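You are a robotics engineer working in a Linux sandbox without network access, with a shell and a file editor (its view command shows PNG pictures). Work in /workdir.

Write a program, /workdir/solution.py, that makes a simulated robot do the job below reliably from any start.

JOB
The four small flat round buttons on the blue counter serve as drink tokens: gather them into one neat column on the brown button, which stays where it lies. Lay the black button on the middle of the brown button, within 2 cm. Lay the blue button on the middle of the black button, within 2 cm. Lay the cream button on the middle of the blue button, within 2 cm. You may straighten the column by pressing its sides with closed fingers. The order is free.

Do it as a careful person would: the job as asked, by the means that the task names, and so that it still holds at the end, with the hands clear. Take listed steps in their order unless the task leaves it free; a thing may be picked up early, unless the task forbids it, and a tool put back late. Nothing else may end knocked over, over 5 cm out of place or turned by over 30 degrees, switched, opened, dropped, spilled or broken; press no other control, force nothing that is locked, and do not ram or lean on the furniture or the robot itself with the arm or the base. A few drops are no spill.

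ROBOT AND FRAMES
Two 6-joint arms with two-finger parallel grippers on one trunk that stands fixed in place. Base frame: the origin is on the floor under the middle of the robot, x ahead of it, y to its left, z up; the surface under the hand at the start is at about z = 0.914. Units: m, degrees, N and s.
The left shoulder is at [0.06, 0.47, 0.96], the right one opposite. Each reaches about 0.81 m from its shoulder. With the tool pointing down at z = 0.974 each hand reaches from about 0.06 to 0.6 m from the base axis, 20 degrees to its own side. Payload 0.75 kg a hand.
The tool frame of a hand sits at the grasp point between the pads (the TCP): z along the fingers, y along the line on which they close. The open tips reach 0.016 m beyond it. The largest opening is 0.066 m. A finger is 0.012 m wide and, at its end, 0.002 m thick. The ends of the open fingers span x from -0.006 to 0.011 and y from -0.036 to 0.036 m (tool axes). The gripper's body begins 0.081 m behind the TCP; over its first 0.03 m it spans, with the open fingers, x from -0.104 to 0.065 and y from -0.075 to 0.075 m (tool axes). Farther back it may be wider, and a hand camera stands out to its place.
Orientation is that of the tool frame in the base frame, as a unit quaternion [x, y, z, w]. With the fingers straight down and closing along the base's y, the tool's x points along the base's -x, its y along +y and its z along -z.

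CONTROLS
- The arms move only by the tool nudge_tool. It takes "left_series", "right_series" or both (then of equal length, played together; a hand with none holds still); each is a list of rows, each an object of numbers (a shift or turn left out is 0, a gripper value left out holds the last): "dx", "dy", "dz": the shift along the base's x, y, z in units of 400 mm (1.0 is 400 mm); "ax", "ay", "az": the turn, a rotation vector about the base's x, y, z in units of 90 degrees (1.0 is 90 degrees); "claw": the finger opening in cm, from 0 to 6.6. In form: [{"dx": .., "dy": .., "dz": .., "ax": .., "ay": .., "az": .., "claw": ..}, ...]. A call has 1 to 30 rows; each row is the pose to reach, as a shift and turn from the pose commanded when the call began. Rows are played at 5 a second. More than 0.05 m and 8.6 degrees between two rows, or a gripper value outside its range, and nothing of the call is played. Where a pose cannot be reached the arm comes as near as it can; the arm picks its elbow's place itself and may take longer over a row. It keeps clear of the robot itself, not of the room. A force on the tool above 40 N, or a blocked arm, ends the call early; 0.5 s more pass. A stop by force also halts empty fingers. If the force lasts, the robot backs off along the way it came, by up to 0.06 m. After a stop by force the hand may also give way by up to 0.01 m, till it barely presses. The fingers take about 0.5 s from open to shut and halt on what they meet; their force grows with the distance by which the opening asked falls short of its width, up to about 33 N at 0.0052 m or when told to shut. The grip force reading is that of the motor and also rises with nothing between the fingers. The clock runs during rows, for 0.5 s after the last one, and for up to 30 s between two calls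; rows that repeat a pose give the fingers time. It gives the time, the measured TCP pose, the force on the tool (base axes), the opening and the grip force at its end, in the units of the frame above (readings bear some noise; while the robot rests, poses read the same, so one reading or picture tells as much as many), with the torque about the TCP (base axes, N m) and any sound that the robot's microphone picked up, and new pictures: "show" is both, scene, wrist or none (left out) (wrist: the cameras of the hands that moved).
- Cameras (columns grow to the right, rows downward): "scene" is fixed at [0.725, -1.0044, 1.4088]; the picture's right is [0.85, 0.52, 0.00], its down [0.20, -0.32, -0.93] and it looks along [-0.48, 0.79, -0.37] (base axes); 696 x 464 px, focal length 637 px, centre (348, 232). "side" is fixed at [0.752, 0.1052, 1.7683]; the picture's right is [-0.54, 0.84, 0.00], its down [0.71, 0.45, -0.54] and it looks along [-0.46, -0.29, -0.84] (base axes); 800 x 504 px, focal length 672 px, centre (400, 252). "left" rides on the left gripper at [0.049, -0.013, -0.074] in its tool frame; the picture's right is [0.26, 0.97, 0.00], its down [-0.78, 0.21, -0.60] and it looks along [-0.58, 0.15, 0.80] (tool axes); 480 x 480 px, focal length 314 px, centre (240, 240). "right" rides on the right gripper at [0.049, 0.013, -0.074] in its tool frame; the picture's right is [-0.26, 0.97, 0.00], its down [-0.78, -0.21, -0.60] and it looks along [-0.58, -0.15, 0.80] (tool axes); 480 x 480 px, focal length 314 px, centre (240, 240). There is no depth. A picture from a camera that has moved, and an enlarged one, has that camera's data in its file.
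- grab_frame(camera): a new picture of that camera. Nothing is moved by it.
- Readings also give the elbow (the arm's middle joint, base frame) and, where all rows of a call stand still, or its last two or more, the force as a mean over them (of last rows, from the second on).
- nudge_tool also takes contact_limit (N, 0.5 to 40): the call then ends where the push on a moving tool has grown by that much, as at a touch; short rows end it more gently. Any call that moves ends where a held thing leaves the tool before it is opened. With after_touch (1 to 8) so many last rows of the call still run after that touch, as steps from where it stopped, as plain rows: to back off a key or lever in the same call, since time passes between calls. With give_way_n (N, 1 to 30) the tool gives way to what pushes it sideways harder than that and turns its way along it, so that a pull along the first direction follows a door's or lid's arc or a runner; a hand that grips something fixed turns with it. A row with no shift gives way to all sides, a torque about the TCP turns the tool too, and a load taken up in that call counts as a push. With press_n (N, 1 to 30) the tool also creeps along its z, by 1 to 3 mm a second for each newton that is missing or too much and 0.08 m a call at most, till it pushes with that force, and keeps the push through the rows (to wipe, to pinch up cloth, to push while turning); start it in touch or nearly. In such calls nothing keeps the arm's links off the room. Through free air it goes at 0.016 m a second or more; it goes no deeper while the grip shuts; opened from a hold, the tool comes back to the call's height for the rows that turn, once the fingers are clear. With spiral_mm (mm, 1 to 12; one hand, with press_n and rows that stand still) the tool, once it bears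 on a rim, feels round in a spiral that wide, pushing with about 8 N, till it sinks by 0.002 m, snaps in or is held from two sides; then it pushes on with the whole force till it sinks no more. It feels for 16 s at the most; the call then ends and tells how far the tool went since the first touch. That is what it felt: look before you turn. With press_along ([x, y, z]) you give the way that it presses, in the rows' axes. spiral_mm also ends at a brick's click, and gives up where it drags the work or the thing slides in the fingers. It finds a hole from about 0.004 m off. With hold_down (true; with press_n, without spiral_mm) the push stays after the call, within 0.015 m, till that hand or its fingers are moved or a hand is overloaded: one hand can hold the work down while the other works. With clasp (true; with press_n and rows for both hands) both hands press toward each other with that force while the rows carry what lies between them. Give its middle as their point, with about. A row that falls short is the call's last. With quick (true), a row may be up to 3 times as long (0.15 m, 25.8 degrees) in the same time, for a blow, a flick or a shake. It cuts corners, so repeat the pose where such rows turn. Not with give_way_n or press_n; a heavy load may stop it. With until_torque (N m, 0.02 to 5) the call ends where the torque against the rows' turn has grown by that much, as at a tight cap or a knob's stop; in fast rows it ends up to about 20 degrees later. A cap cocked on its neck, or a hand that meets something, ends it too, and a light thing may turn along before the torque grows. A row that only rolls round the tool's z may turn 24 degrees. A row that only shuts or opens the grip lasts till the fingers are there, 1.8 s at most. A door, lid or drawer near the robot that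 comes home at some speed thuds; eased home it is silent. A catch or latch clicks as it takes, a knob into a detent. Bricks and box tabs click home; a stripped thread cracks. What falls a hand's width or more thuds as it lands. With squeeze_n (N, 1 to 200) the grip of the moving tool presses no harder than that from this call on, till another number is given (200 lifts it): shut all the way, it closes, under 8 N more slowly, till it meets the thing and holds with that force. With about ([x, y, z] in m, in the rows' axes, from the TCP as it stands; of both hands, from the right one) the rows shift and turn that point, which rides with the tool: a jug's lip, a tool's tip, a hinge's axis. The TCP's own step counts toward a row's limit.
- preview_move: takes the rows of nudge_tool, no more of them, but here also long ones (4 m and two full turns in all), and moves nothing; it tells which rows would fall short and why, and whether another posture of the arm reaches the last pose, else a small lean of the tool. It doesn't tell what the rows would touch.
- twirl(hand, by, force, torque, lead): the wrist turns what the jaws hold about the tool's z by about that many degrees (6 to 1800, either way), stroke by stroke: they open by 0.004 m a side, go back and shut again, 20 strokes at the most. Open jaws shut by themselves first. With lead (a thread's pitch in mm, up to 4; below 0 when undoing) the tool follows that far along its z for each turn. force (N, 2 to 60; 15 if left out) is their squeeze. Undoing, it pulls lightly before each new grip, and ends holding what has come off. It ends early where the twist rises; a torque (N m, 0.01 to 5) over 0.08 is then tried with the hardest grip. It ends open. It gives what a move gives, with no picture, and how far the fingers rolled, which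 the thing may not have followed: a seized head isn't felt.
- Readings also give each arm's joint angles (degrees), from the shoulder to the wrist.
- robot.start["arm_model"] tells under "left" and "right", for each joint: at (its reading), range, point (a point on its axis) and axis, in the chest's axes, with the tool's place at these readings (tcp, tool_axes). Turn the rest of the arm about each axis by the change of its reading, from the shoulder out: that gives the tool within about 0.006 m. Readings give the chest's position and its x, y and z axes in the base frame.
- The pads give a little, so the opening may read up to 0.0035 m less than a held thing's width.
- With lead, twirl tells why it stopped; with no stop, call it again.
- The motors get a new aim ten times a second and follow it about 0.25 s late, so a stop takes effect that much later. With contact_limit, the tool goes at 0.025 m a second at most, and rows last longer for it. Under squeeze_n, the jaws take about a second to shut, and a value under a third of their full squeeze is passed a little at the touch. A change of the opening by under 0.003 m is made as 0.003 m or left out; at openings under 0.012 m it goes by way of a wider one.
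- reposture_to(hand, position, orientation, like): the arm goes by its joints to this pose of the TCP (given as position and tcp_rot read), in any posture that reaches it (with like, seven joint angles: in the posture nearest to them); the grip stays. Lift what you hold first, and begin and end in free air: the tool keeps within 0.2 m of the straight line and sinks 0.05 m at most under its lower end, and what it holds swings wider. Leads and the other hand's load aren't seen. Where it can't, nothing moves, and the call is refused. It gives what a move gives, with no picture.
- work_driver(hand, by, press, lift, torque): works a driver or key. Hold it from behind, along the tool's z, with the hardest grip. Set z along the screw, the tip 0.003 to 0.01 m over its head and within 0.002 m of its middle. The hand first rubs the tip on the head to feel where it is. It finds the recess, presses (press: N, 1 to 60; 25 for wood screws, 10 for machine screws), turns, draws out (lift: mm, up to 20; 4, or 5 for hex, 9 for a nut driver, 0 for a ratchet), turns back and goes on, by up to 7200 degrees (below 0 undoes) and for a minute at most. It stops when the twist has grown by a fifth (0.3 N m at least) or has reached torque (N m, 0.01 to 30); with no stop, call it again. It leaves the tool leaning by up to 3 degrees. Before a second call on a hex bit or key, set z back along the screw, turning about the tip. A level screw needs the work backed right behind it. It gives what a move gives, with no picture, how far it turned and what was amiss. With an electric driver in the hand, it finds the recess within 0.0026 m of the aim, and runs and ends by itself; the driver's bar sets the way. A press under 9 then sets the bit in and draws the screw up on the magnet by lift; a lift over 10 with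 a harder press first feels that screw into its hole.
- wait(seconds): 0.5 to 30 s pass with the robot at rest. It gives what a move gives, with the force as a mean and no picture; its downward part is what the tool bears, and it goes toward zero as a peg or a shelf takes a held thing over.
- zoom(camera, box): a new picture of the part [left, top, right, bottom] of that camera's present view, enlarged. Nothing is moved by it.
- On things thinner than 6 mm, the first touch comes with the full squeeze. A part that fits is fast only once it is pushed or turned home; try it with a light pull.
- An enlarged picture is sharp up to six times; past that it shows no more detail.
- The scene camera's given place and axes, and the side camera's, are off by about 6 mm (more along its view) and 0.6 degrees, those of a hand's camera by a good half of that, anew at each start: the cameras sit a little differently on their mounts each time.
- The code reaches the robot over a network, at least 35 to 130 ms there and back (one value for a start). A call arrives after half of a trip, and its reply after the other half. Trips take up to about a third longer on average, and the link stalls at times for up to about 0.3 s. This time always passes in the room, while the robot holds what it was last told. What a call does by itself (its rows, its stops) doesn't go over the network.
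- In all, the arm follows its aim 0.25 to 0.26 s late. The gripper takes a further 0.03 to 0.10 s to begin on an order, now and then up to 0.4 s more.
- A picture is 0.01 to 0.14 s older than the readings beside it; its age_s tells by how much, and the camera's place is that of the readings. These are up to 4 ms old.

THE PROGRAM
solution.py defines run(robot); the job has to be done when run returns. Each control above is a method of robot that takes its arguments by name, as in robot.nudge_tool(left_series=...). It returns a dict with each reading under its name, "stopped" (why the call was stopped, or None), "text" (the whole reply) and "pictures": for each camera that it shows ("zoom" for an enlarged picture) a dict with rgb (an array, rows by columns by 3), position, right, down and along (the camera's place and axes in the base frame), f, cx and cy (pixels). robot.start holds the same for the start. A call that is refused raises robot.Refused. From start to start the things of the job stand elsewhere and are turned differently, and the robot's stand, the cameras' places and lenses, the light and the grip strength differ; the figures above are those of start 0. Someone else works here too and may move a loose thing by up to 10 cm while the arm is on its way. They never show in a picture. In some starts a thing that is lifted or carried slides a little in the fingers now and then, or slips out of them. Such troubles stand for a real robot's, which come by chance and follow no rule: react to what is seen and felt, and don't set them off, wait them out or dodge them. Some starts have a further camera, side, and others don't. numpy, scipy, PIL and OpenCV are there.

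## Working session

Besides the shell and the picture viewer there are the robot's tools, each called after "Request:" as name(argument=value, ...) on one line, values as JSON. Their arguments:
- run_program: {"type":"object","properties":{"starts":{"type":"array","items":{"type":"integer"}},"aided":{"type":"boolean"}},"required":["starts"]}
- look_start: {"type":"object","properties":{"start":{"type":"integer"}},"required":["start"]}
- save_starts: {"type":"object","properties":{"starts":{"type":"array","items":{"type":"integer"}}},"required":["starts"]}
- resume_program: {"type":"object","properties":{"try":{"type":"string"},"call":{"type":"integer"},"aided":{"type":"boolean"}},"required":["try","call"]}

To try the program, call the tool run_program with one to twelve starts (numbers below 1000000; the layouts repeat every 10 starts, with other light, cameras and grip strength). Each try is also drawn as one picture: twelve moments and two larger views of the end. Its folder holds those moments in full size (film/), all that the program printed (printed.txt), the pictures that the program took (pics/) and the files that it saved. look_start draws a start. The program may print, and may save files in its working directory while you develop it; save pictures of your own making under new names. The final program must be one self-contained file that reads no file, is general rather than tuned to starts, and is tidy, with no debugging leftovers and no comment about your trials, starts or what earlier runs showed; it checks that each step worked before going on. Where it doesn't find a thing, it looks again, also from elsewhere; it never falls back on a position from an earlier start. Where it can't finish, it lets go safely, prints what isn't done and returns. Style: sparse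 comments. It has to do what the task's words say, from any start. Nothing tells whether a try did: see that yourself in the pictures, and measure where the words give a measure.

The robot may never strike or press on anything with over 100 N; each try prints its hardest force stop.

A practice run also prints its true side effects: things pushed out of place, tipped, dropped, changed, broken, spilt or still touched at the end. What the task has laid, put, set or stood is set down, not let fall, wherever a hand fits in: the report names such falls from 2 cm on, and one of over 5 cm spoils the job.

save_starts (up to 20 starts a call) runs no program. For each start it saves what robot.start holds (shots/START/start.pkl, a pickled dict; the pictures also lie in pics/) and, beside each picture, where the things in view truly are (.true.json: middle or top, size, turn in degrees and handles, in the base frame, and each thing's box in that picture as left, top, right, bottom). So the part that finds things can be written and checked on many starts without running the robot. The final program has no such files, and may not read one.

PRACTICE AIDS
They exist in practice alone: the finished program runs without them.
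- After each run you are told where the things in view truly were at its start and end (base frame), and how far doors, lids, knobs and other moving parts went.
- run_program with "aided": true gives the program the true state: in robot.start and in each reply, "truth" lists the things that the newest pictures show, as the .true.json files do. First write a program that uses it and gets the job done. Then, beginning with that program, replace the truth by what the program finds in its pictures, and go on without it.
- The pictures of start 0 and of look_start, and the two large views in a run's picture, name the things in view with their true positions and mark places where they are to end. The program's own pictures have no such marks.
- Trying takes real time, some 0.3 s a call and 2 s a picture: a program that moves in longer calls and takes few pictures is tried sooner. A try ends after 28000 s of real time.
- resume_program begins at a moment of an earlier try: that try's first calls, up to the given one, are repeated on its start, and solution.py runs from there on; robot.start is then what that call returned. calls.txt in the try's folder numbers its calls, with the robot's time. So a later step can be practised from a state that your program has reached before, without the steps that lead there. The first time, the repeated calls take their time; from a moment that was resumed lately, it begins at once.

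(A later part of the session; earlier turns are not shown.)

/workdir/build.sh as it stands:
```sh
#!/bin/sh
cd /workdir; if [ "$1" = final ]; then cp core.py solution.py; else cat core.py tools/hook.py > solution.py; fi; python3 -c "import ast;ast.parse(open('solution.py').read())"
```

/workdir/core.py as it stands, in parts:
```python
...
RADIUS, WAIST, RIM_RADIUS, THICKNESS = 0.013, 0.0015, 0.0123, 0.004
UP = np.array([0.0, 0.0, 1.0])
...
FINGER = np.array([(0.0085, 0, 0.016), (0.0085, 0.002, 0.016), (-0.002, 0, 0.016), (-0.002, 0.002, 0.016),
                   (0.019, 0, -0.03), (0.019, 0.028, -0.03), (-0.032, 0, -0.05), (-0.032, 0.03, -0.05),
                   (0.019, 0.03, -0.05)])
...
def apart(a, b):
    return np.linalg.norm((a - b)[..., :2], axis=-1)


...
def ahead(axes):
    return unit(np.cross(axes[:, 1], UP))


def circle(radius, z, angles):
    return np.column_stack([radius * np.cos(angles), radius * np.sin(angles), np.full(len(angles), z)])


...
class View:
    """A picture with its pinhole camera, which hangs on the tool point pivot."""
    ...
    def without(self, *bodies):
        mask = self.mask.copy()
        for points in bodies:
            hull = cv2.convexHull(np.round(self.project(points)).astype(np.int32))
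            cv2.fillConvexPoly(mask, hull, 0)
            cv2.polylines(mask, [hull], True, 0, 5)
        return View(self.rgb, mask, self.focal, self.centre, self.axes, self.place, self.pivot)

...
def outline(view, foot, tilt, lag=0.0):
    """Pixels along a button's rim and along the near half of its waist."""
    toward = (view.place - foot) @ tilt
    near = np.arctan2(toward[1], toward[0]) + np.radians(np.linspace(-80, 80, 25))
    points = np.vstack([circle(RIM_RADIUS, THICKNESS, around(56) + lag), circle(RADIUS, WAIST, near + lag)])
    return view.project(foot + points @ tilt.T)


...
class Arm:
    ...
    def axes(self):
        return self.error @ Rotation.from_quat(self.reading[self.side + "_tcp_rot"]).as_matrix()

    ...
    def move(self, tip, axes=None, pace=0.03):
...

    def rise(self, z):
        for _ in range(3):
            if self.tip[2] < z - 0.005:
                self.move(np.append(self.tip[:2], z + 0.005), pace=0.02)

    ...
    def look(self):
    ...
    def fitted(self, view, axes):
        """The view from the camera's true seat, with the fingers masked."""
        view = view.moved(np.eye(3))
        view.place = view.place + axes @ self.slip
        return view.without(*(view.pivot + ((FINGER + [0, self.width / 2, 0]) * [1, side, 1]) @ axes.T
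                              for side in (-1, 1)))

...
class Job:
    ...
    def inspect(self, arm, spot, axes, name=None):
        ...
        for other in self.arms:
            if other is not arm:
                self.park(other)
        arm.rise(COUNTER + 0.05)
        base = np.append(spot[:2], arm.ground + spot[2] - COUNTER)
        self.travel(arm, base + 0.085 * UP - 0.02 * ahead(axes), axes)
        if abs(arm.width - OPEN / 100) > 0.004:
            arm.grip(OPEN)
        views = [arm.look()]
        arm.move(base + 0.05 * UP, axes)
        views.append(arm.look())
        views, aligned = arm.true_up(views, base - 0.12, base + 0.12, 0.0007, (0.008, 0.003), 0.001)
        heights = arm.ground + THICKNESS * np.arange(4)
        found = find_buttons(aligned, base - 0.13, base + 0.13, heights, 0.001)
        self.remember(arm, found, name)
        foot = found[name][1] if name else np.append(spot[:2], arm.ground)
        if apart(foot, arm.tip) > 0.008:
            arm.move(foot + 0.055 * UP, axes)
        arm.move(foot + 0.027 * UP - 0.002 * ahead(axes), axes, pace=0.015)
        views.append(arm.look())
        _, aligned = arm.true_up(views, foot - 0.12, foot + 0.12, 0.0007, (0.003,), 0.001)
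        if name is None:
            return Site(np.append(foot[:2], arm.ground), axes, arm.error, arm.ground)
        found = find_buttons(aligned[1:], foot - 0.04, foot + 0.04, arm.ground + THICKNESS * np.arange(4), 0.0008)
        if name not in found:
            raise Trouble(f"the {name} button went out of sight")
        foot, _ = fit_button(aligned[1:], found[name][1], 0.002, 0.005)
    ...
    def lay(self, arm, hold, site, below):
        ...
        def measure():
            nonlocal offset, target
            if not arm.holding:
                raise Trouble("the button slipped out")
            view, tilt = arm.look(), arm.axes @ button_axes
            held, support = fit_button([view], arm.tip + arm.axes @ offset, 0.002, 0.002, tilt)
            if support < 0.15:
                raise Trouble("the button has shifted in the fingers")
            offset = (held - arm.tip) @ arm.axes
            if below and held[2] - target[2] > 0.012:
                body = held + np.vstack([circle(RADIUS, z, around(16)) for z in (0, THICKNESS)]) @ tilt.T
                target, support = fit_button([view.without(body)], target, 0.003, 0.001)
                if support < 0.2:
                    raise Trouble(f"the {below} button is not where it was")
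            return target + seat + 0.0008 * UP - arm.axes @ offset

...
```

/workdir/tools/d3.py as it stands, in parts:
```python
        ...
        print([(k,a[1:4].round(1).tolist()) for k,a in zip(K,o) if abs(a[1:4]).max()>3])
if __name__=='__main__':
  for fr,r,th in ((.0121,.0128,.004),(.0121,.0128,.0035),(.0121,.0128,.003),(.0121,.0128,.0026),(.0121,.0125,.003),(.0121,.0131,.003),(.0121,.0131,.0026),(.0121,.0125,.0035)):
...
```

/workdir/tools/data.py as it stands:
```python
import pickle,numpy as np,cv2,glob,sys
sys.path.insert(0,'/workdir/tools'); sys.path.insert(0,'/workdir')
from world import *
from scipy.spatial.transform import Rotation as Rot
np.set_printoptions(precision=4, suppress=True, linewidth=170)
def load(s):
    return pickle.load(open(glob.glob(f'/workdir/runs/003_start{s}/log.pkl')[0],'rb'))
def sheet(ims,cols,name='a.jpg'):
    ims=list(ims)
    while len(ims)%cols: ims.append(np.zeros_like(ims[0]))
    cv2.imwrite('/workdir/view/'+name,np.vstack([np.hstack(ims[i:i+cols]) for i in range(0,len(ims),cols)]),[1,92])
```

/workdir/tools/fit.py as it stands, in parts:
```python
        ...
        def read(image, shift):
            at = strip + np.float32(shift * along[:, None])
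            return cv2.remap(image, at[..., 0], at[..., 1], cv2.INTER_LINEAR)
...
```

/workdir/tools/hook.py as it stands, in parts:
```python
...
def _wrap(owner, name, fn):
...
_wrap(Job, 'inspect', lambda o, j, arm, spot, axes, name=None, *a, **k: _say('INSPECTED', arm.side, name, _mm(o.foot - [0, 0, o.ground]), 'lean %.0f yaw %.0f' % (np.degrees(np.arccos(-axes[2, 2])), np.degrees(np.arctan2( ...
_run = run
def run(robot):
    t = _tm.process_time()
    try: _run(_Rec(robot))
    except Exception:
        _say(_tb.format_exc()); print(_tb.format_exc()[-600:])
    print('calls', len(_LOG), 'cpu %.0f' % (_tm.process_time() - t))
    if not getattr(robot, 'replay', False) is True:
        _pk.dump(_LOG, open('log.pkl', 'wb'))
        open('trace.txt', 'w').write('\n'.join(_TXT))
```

```bash
cd /workdir/runs/004_start30; ls . | head -20; sed 's/, /,/g' trace.txt | cut -c1-170 | sed -n '8,150p'
```

```text
calls.txt
film
film.png
log.pkl
pics
printed.txt
solution.py
trace.txt
10 t14 l to [260.0,290.0,190.0] err [1.4,1.5,-1.0] [-0.0,-0.0,-0.0] F [-6.6,9.4,-8.9] w 0.066
12 t16 l to [260.0,230.0,190.0] err [0.2,-0.3,0.1] [0.2,0.0,-0.1] F [-7.3,10.6,-9.1] w 0.066
14 t17 l to [260.0,170.0,190.0] err [2.3,-1.3,-0.6] [-0.0,-0.2,0.1] F [-6.8,14.0,-10.3] w 0.066
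16 t19 l to [260.0,110.0,190.0] err [0.5,-0.4,-0.4] [-0.0,0.1,0.3] F [-6.6,15.2,-12.2] w 0.066
18 t20 l to [260.0,50.0,190.0] err [0.5,0.7,-0.4] [-0.1,-0.1,-0.2] F [-7.8,21.6,-14.0] w 0.066
  slip [0.0,1.8,3.6]
  align [-1.77,-0.5,1.09] 1.8
  found {'brown': (0.55,[343.8,-30.0,0.0]),'blue': (0.56,[427.5,156.2,0.0]),'black': (0.52,[447.5,-52.5,0.0]),'cream': (0.64,[478.8,33.7,0.0])}
20 t38 l to [270.0,420.0,188.2] err [2.3,-3.3,2.3] [-0.0,0.3,-0.3] F [7.8,-3.6,3.9] w 0.066
21 grip 6.6 0.066 [271.9,416.9,190.2] F [8.2,-1.3,5.3]
22 t40 r to [260.0,-410.0,190.0] err [1.3,-0.4,0.6] [0.0,-0.2,-0.2] F [10.5,1.9,9.6] w 0.066
24 t42 r to [260.0,-350.0,190.0] err [-5.0,-2.6,-0.8] [0.0,0.2,0.1] F [-7.3,-5.7,-8.4] w 0.066
26 t44 r to [260.0,-290.0,190.0] err [0.0,0.4,0.2] [0.1,-0.2,-0.1] F [-3.9,-4.9,-3.8] w 0.066
28 t45 r to [260.0,-230.0,190.0] err [0.6,-1.2,-1.2] [-0.3,-0.1,0.2] F [-7.3,-10.5,-8.9] w 0.066
30 t47 r to [260.0,-170.0,190.0] err [1.6,1.2,0.6] [0.4,-0.2,-0.2] F [-6.3,-12.6,-11.2] w 0.066
32 t48 r to [260.0,-110.0,190.0] err [-0.5,0.8,-2.4] [-0.2,0.2,-0.3] F [-4.7,-11.0,-8.1] w 0.066
34 t50 r to [260.0,-50.0,190.0] err [1.3,-0.1,0.9] [0.2,-0.1,0.1] F [-10.0,-22.5,-14.8] w 0.066
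  slip [2.3,0.0,-2.1]
  align [-0.68,-2.26,1.84] 5.3
  found {'brown': (0.6,[333.8,-43.8,0.0]),'blue': (0.37,[417.5,133.7,0.0]),'black': (0.57,[435.0,-67.5,0.0]),'cream': (0.65,[466.3,16.2,0.0])}
36 t69 r to [328.6,-52.4,85.0] err [-1.3,2.2,-14.1] [-1.3,1.2,0.3] F [11.0,17.3,4.7] w 0.066
37 grip 4.2 0.042 [327.4,-50.5,71.1] F [9.5,16.6,3.5]
39 t72 r to [339.4,-35.6,50.0] err [-2.3,-3.4,14.3] [0.9,-0.5,0.2] F [-6.2,-8.1,0.8] w 0.042
  align [-0.02,-1.88,-0.17] 0.0
  found {'brown': (0.63,[339.4,-42.6,4.0]),'black': (0.6,[432.4,-68.6,12.0])}
41 t75 r to [338.3,-44.3,31.0] err [1.8,3.2,3.8] [0.9,-0.9,-0.1] F [1.1,3.9,6.8] w 0.042
  align [0.41,0.58,-0.38] -1.4
  found {'brown': (0.61,[341.0,-39.4,0.0])}
  fit 42 [341.1,-39.1,-1.3] d [0.1,0.4,0.2] s 1.21
INSPECTED right brown [341.1,-39.1,0.2] lean 20 yaw 57
43 t78 r to [339.9,-41.0,56.4] err [-1.5,-3.3,-12.8]  F [-8.7,-10.6,-6.1] w 0.042
44 t79 r to [338.4,-44.3,56.4] err [0.6,0.7,-2.8]  F [-7.2,-9.1,-8.1] w 0.042
45 t81 r to [427.0,-74.0,85.0] err [-0.4,1.2,9.3] [0.8,-0.2,0.2] F [-16.8,-16.6,-8.2] w 0.042
47 t82 r to [440.6,-59.4,50.0] err [1.3,-2.2,1.3] [-0.1,-0.4,-0.3] F [-12.4,-13.6,-3.5] w 0.042
  align [-0.69,0.37,-0.25] -2.4
  found {'black': (0.57,[439.6,-66.4,12.0]),'cream': (0.54,[480.6,21.6,0.0])}
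49 t86 r to [438.3,-67.8,39.0] err [-0.3,3.6,-11.9] [-0.9,0.9,-0.0] F [12.8,14.0,4.0] w 0.042
  align [-0.08,-0.29,0.26] -1.1
  found {'black': (0.54,[446.8,-63.2,0.0])}
  fit 50 [446.8,-63.2,-1.1] d [0.0,0.0,0.0] s 1.36
INSPECTED right black [446.8,-63.2,0.0] lean 20 yaw 47
51 t88 r to [445.5,-64.6,11.4] err [0.3,-0.4,7.6] [0.4,-0.4,-0.2] F [8.1,8.5,4.4] w 0.042
  fit 52 [447.0,-63.1,-1.1] d [0.2,0.1,0.0] s 1.45
53 t90 r to [445.6,-64.6,8.3] err [0.4,0.2,6.8] [0.8,-0.8,0.3] F [4.2,4.5,6.7] w 0.042
  fit 54 [447.4,-62.8,-1.0] d [0.4,0.3,0.0] s 1.42
55 t91 r to [446.1,-64.2,6.6] err [-0.1,-0.4,1.6]  F [3.3,3.7,6.4] w 0.042
  fit 56 [447.3,-63.2,-1.4] d [-0.1,-0.4,-0.3] s 1.40
57 t92 r to [445.9,-64.6,3.3] err [0.3,-0.1,0.4]  F [3.2,4.2,6.9] w 0.042
58 t93 r to [445.9,-64.6,1.3] err [0.2,0.2,-0.7]  F [2.9,4.0,6.9] w 0.042
59 grip 0 0.0241 [445.9,-64.2,0.2] F [-0.3,-0.9,7.1]
60 t96 r to [445.9,-64.2,30.0] err [-2.9,-2.2,-16.8]  F [-8.3,-8.3,-6.7] w 0.0241
61 t97 r to [443.0,-66.4,30.0] err [0.9,1.2,-3.3]  F [-6.6,-7.5,-9.1] w 0.0241
62 t99 r to [340.2,-40.5,32.6] err [3.4,-0.3,1.6] [-0.4,0.2,-0.2] F [14.3,17.7,1.5] w 0.0241
  fit 63 [345.1,-38.9,31.7] d [0.7,0.4,-0.6] s 0.96
  fit 63 [341.1,-39.1,-1.3] d [0.0,0.0,0.0] s 1.15
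64 t101 r to [339.5,-40.9,18.0] err [-0.9,-0.6,0.3] [-0.0,-0.1,-0.1] F [12.6,16.4,1.5] w 0.0241
  fit 65 [339.8,-39.7,15.8] d [-0.5,0.0,0.1] s 0.90
  fit 65 [341.2,-39.2,-1.3] d [0.1,-0.2,-0.0] s 0.51
66 t103 r to [340.0,-41.1,10.7] err [-0.6,0.7,5.5]  F [9.6,14.1,2.2] w 0.0241
  fit 67 [340.5,-38.7,14.0] d [-0.0,-0.2,0.2] s 0.85
  fit 67 [341.2,-39.4,-1.0] d [0.0,-0.2,0.3] s 0.41
68 t104 r to [340.1,-41.0,9.8] err [-0.5,1.0,3.6]  F [7.0,11.0,4.3] w 0.0241
  fit 69 [340.8,-38.6,11.4] d [0.1,-0.2,0.2] s 0.78
  fit 69 [340.6,-39.9,0.1] d [-0.6,-0.5,1.1] s 0.38
70 t105 r to [339.5,-41.4,10.9] err [-0.2,0.0,-0.4]  F [7.0,12.2,3.5] w 0.0241
  fit 71 [340.4,-39.8,8.6] d [-0.1,0.1,0.1] s 0.70
72 t107 r to [339.6,-41.5,7.7] err [-0.5,-0.1,1.3]  F [7.5,10.1,3.3] w 0.0241
73 t108 r to [339.6,-41.5,7.0] err [0.3,-0.5,0.6]  F [5.5,9.9,3.9] w 0.0241
74 t109 r to [339.6,-41.5,6.8] err [0.5,-0.4,0.7]  F [3.0,7.1,3.1] w 0.0241
75 t110 r to [339.6,-41.5,6.8] err [0.4,-0.5,0.6]  F [4.1,5.9,2.8] w 0.0241
76 t111 r to [339.6,-41.5,6.8] err [0.7,-0.1,0.3]  F [5.3,5.6,4.2] w 0.0241
77 grip 4.2 0.0421 [340.1,-41.2,6.1] F [6.1,7.1,3.9]
78 t114 r to [340.1,-41.2,56.4] err [-1.8,-1.3,-17.2]  F [-0.9,-0.8,-10.5] w 0.0421
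79 t115 r to [338.2,-42.5,56.4] err [0.4,1.0,0.0]  F [-0.3,-1.3,-9.4] w 0.0421
80 t116 r to [328.6,-52.4,89.2] err [1.9,1.4,1.5] [-0.1,0.1,-0.1] F [-0.7,-1.3,-10.0] w 0.0421
82 t118 r to [339.4,-35.6,54.2] err [0.2,-0.2,24.2] [2.3,-1.3,0.2] F [2.5,3.1,7.3] w 0.0421
  align [0.01,-0.22,-0.94] -1.9
  found {'black': (0.53,[341.4,-39.6,4.0])}
84 t121 r to [340.3,-41.3,31.0] err [-1.9,0.5,0.3] [-0.0,-0.2,0.1] F [2.7,3.3,6.9] w 0.0421
  align [-0.03,0.3,-0.99] -1.7
  found {'black': (0.53,[340.6,-39.6,4.0])}
  fit 85 [340.4,-40.1,2.7] d [-0.2,-0.5,0.4] s 1.10
INSPECTED right black [340.4,-40.1,4.4] lean 20 yaw 57
86 t124 r to [338.2,-40.8,86.7] err [-1.2,-1.1,-22.3]  F [-4.0,-4.7,-8.9] w 0.0421
87 t125 r to [337.0,-41.9,86.7] err [1.1,1.3,0.0]  F [-3.1,-4.9,-8.7] w 0.0421
88 t129 r to [270.0,-420.0,191.7] err [2.6,1.5,16.8] [-0.4,-1.0,0.1] F [2.9,1.6,-5.6] w 0.0421
89 grip 6.6 0.066 [272.4,-419.9,209.1] F [4.3,1.7,1.1]
90 t135 l to [329.7,-18.1,89.4] err [-2.3,4.1,-4.3] [0.0,0.2,0.3] F [-11.5,21.6,-8.5] w 0.066
91 grip 4.2 0.042 [326.3,-14.9,85.2] F [-8.6,14.5,-5.0]
93 t138 l to [339.4,-35.6,54.4] err [-1.5,0.6,-1.1] [0.3,0.4,-0.0] F [-11.5,21.7,-5.3] w 0.042
  align [0.0,0.32,-0.7] 0.5
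  found {'black': (0.53,[343.4,-34.6,0.0])}
95 t141 l to [342.4,-32.9,27.0] err [0.5,-3.9,2.3] [-0.4,-0.5,0.1] F [3.8,-7.5,6.6] w 0.042
  align [-0.11,0.51,0.1] -0.9
  found {'black': (0.56,[341.8,-33.0,4.0])}
  fit 96 [341.4,-33.0,2.9] d [-0.4,0.0,-0.2] s 1.08
INSPECTED left black [341.4,-33.0,3.8] lean 20 yaw -61
97 t144 l to [342.7,-36.8,55.9] err [-0.4,1.6,-8.0]  F [-10.4,16.4,-7.6] w 0.042
98 t146 l to [406.9,161.4,85.0] err [3.1,-2.9,-4.0] [0.7,0.6,-0.2] F [14.5,-13.4,3.3] w 0.042
100 t148 l to [421.9,148.1,50.0] err [-2.5,2.7,17.6] [-1.6,-1.5,0.1] F [1.2,-1.4,6.2] w 0.042
  align [-0.12,-0.53,-0.11] -0.9
  found {'blue': (0.66,[419.9,157.1,12.0])}
102 t151 l to [418.4,158.5,39.0] err [0.0,-0.0,-0.7] [0.2,-0.1,0.1] F [0.5,-1.5,6.6] w 0.042
  align [0.15,-0.2,-0.13] -0.9
  found {'blue': (0.62,[427.9,153.9,0.0])}
  fit 103 [427.9,153.7,-1.0] d [0.0,-0.3,-0.1] s 1.15
INSPECTED left blue [427.9,153.7,-0.1] lean 20 yaw -42
104 t154 l to [426.4,155.0,17.0] err [0.9,0.6,-0.0] [0.2,0.2,-0.2] F [0.5,-1.1,5.8] w 0.042
  fit 105 [427.9,153.4,-1.1] d [0.0,-0.3,-0.2] s 1.14
106 t155 l to [426.4,154.7,7.2] err [0.7,0.7,0.7] [0.1,0.1,-0.1] F [2.7,-0.7,6.4] w 0.042
  fit 107 [427.6,153.6,-1.3] d [-0.3,0.2,-0.2] s 1.13
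108 t156 l to [426.1,155.0,3.1] err [0.2,0.0,-0.0]  F [2.7,-1.7,7.1] w 0.042
109 t157 l to [426.1,155.0,0.9] err [-0.2,-0.9,-0.2]  F [3.2,-0.1,7.3] w 0.042
110 grip 0 0.0229 [426.1,153.6,-0.1] F [5.9,-3.5,9.6]
111 t160 l to [426.1,153.6,30.0] err [-3.8,3.3,-21.5]  F [-1.3,1.6,-8.8] w 0.0229
112 t162 l to [422.3,156.9,30.0] err [0.7,-0.4,-2.1]  F [0.8,-0.3,-9.0] w 0.0229
113 t165 l to [340.8,-32.0,36.2] err [2.4,-0.4,16.2] [-1.6,-0.9,-0.1] F [-12.0,21.3,-6.6] w 0.0229
  fit 114 [345.5,-34.6,51.0] d [1.6,-1.2,-0.1] s 0.86
  fit 114 [341.4,-33.0,2.9] d [0.0,0.0,0.0] s 1.04
115 t167 l to [339.2,-30.8,27.8] err [1.3,-2.0,5.2] [-0.8,-0.4,-0.2] F [-0.9,1.8,3.1] w 0.0229
  fit 116 [342.3,-34.5,31.5] d [-0.3,0.5,-0.0] s 0.90
  fit 116 [341.6,-33.4,2.3] d [0.2,-0.4,-0.6] s 0.79
117 t168 l to [339.7,-31.8,18.7] err [-0.2,0.2,0.2] [0.2,-0.0,0.2] F [0.5,1.2,5.5] w 0.0229
  fit 118 [341.0,-33.0,18.0] d [-0.4,0.1,0.5] s 0.76
  fit 118 [340.0,-30.4,2.8] d [-1.6,3.1,0.5] s 0.64
119 t170 l to [338.5,-28.9,12.6] err [-1.0,0.3,-3.8]  F [4.7,-7.8,6.1] w 0.0229
  fit 120 [339.2,-30.0,7.5] d [0.1,0.0,-0.3] s 0.76
121 grip 4.2 0.042 [337.2,-28.0,8.7] F [-7.4,12.9,-3.9]
122 t174 l to [337.2,-28.0,55.9] err [-0.1,0.7,-15.8]  F [-4.9,9.6,-8.6] w 0.042
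123 t175 l to [337.1,-27.3,55.9] err [0.5,-0.8,1.4]  F [-6.4,10.5,-9.2] w 0.042
124 t176 l to [329.7,-18.1,92.8] err [2.2,-3.0,-7.0] [0.9,0.3,0.1] F [9.0,-16.3,-0.1] w 0.042
126 t177 l to [339.4,-35.6,57.8] err [-2.0,1.9,26.3] [-2.4,-1.3,-0.3] F [2.2,-3.3,7.5] w 0.042
  align [-0.16,-0.55,-0.68] 1.6
  found {'blue': (0.6,[339.4,-28.6,8.0])}
128 t181 l to [338.4,-26.9,35.0] err [-1.6,0.3,0.6] [-0.1,0.0,-0.4] F [1.6,-3.6,6.7] w 0.042
  align [0.22,0.55,-0.36] -0.4
  found {'blue': (0.6,[339.4,-29.4,8.0])}
  fit 129 [338.9,-29.2,7.9] d [-0.5,0.2,0.3] s 1.06
INSPECTED left blue [338.9,-29.2,8.3] lean 20 yaw -61
130 t183 l to [336.7,-26.5,55.4] err [-0.1,1.6,-8.1]  F [-11.6,20.9,-6.8] w 0.042
131 t185 l to [329.7,-18.1,93.3] err [2.7,-4.2,-16.1] [1.6,1.0,0.4] F [13.3,-23.6,5.7] w 0.042
133 t186 l to [339.4,-35.6,58.3] err [-0.8,2.0,18.7] [-1.7,-1.0,0.1] F [5.1,-6.7,7.1] w 0.042
  align [0.4,-0.02,0.64] -0.9
```

View /workdir/runs/004_start30/film.png

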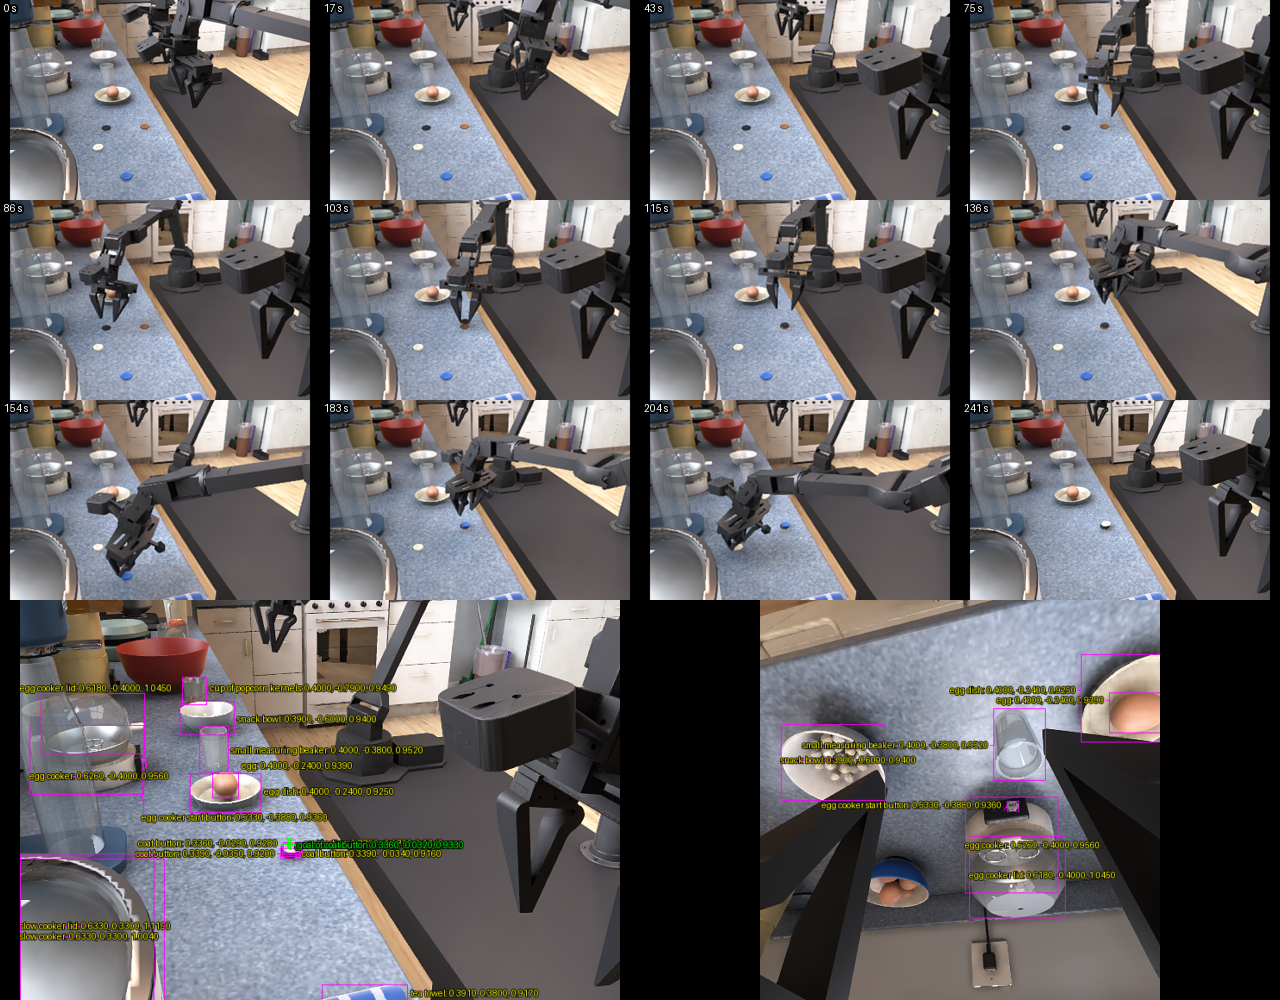

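```bash
cd /workdir && python3 - <<'E'
s=open('tools/hook.py').read()
s=s.replace("_run = run\n","""_FITS = []
def _keep(v): return (v.rgb, np.packbits(v.mask > 0), v.focal, v.centre, v.axes, v.place, v.pivot)
_wrap(_G, 'fit_button', lambda o, v, *a, **k: _FITS.append(('fit', len(_LOG) - 1, [_keep(w) for w in v], a, o)))
_wrap(_G, 'find_buttons', lambda o, v, *a, **k: _FITS.append(('find', len(_LOG) - 1, [_keep(w) for w in v], a, o)))
_wrap(Obstacles, '__init__', lambda o, s, sw: _FITS.append(('obst', len(_LOG) - 1, [[_keep(w) for w in v] for v in sw], (), np.argwhere(s.distance == 0))))
_run = run
""").replace("_pk.dump(_LOG, open","_pk.dump((_LOG, _FITS), open").replace("""    if not getattr(robot, 'replay', False) is True:
        _pk.dump((_LOG, _FITS), open('log.pkl', 'wb'))
        open('trace.txt', 'w').write('\\n'.join(_TXT))""","""    _pk.dump((_LOG, _FITS), open('log.pkl', 'wb'))
    open('trace.txt', 'w').write('\\n'.join(_TXT).replace(', ', ','))""")
open('tools/hook.py','w').write(s)
E
./build.sh; cat > tools/replay.py <<'E'
import sys,pickle,os,importlib.util
run=sys.argv[1]; L=pickle.load(open(f'/workdir/runs/{run}/log.pkl','rb')); L=L[0] if isinstance(L,tuple) else L
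class R:
    start=L[0][2]; Refused=type('Refused',(Exception,),{}); i=0
    def __getattr__(s,n):
        def f(**k):
            R.i+=1; assert L[R.i][0]==n,(R.i,n,L[R.i][0]); return L[R.i][2]
        return f
sp=importlib.util.spec_from_file_location('sol','/workdir/solution.py'); m=importlib.util.module_from_spec(sp); sp.loader.exec_module(m)
os.makedirs('/workdir/runs/replay',exist_ok=True); os.chdir('/workdir/runs/replay'); m.run(R())
E
cat > tools/lg.py <<'E'
import sys,pickle,glob,numpy as np,cv2
sys.dont_write_bytecode=True
sys.path.insert(0,'/workdir'); sys.path.insert(0,'/workdir/tools')
import core; from core import *
from data import sheet
import world
def path(r): return sorted(glob.glob(f'/workdir/runs/*start{r}'))[-1] if str(r).isdigit() else f'/workdir/runs/{r}'
def load(r): return pickle.load(open(path(r)+'/log.pkl','rb'))
def V(t): return View(t[0],(np.unpackbits(t[1]).reshape(480,480)*255).astype(np.uint8),*t[2:])
def crop(v,foot,tilt=np.eye(3),label='',w=80,h=75,k=2,mask=True,dy=0):
    o=outline(v,foot,tilt); u=np.clip(o.mean(0).astype(int)+[0,dy],[w,h],[480-w,480-h]); sl=np.s_[u[1]-h:u[1]+h,u[0]-w:u[0]+w]
    im=cv2.resize(v.rgb[sl],None,fx=k,fy=k,interpolation=cv2.INTER_CUBIC)[:,:,::-1].copy()
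    if mask:
        m=cv2.resize(v.mask[sl],None,fx=k,fy=k,interpolation=0); im[cv2.morphologyEx(m,cv2.MORPH_GRADIENT,np.ones((2,2),np.uint8))>0]=(0,0,255)
    for a in (o-u+[w,h]+.5)*k-.5: cv2.circle(im,(int(round(a[0])),int(round(a[1]))),1,(0,255,0),-1)
    cv2.putText(im,label,(3,14),0,.45,(0,255,255)); return im
if __name__=='__main__':
    L,F=load(sys.argv[1]); lo,hi=int(sys.argv[2]),int(sys.argv[3])
    sheet([crop(V(v[-1]),o[0],a[3] if len(a)>3 else np.eye(3),f'{i} s{o[1]:.2f}',dy=-10) for k,i,v,a,o in F if k=='fit' and lo<=i<=hi],6)
E
python3 tools/replay.py 004_start30 && python3 tools/lg.py replay 56 120
```

```text
Done: the black, blue and cream buttons stand on the brown one.
calls 179 cpu 76
```

View /workdir/view/a.jpg

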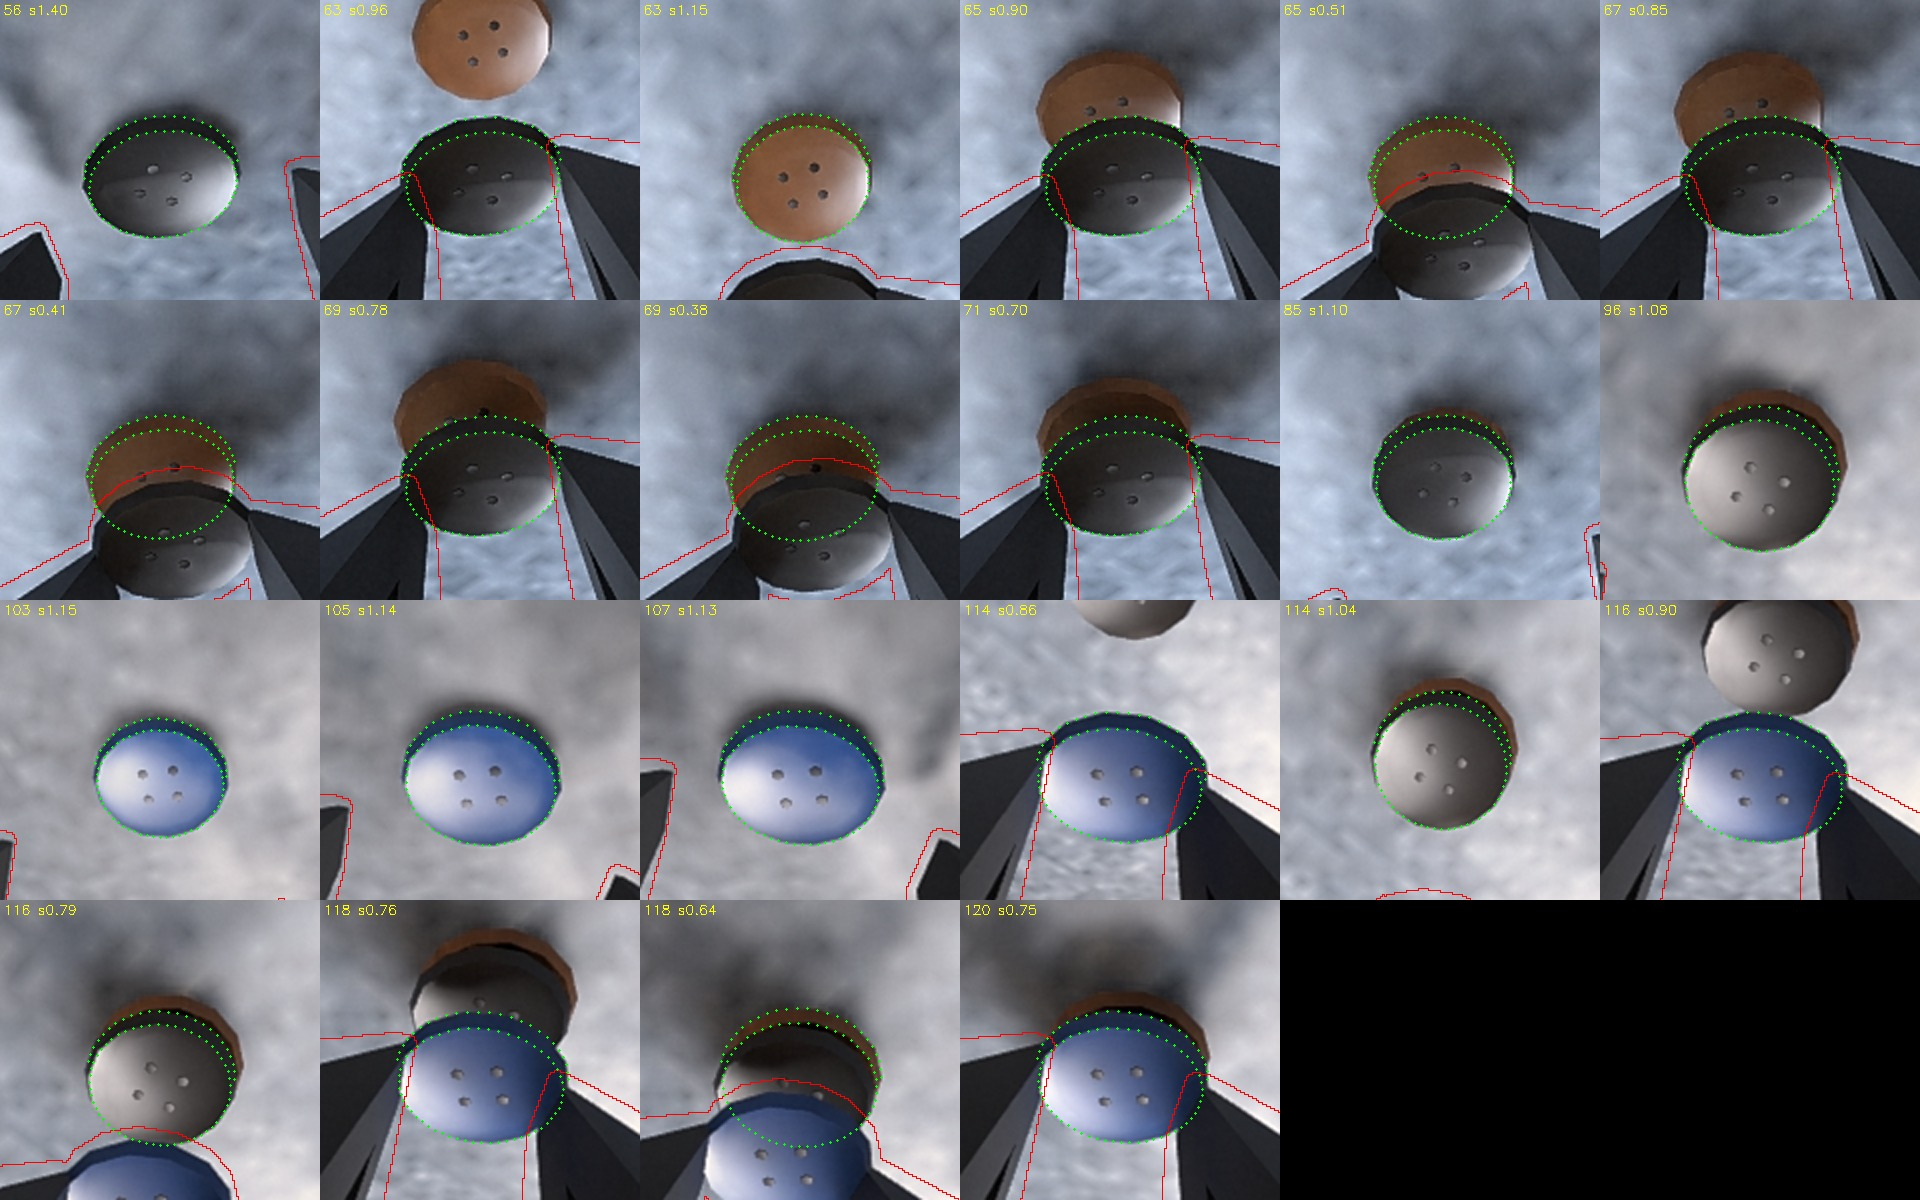

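```bash
cd /workdir && python3 - <<'E'
s=open('core.py').read()
def rep(a,b):
    global s
    assert s.count(a)==1,(s.count(a),a); s=s.replace(a,b)
rep("held[2] - target[2] > 0.012","held[2] - target[2] > 0.026")
rep("""        return view.without(*(view.pivot + ((FINGER + [0, self.width / 2, 0]) * [1, side, 1]) @ axes.T
                              for side in (-1, 1)))""","""        finger = FINGER + [0, max(self.width / 2, RADIUS + 0.0005), 0]
        return view.without(*(view.pivot + (finger * [1, side, 1]) @ axes.T for side in (-1, 1)))""")
rep("""    def rise(self, z):""","""    def settle(self, tip, axes):
        for _ in range(3):
            self.move(tip, axes, pace=0.02)
            if np.linalg.norm(self.tip - tip) < 0.006:
                break

    def rise(self, z):""")
rep("""        views = [arm.look()]
        arm.move(base + 0.05 * UP, axes)""","""        arm.rise(base[2] + 0.075)
        views = [arm.look()]
        arm.settle(base + 0.05 * UP, axes)""")
rep("""        if apart(foot, arm.tip) > 0.008:
            arm.move(foot + 0.055 * UP, axes)
        arm.move(foot + 0.027 * UP - 0.002 * ahead(axes), axes, pace=0.015)""","""        if apart(foot, arm.tip) > 0.008:
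            arm.settle(foot + 0.048 * UP, axes)
        arm.settle(foot + 0.027 * UP - 0.002 * ahead(axes), axes)""")
open('core.py','w').write(s)
E
./build.sh; cat > tools/res.py <<'E'
import sys,glob,re,os
for d in sorted(glob.glob('/workdir/runs/%s_start*'%sys.argv[1])):
    t=open(d+'/trace.txt').read().split('\n') if os.path.exists(d+'/trace.txt') else []
    F=[sum(float(x)**2 for x in m.group(1).split(','))**.5 for l in t for m in [re.search(r'F \[(.*?)\]',l)] if m]
    print(d.split('_')[-1],'Fmax %.0f'%max(F+[0]),' '.join(l.split()[1][0]+':'+l.split()[2][:3]+'/'+l.split()[-3]+'/'+l.split()[-1] for l in t if l.startswith('INSP')))
    print('     grips',' '.join('%s'%l.split()[3][2:] for l in t if ' grip 0 ' in l), [l for l in t if l.startswith('  !')])
E
```

```text
(no output)
```

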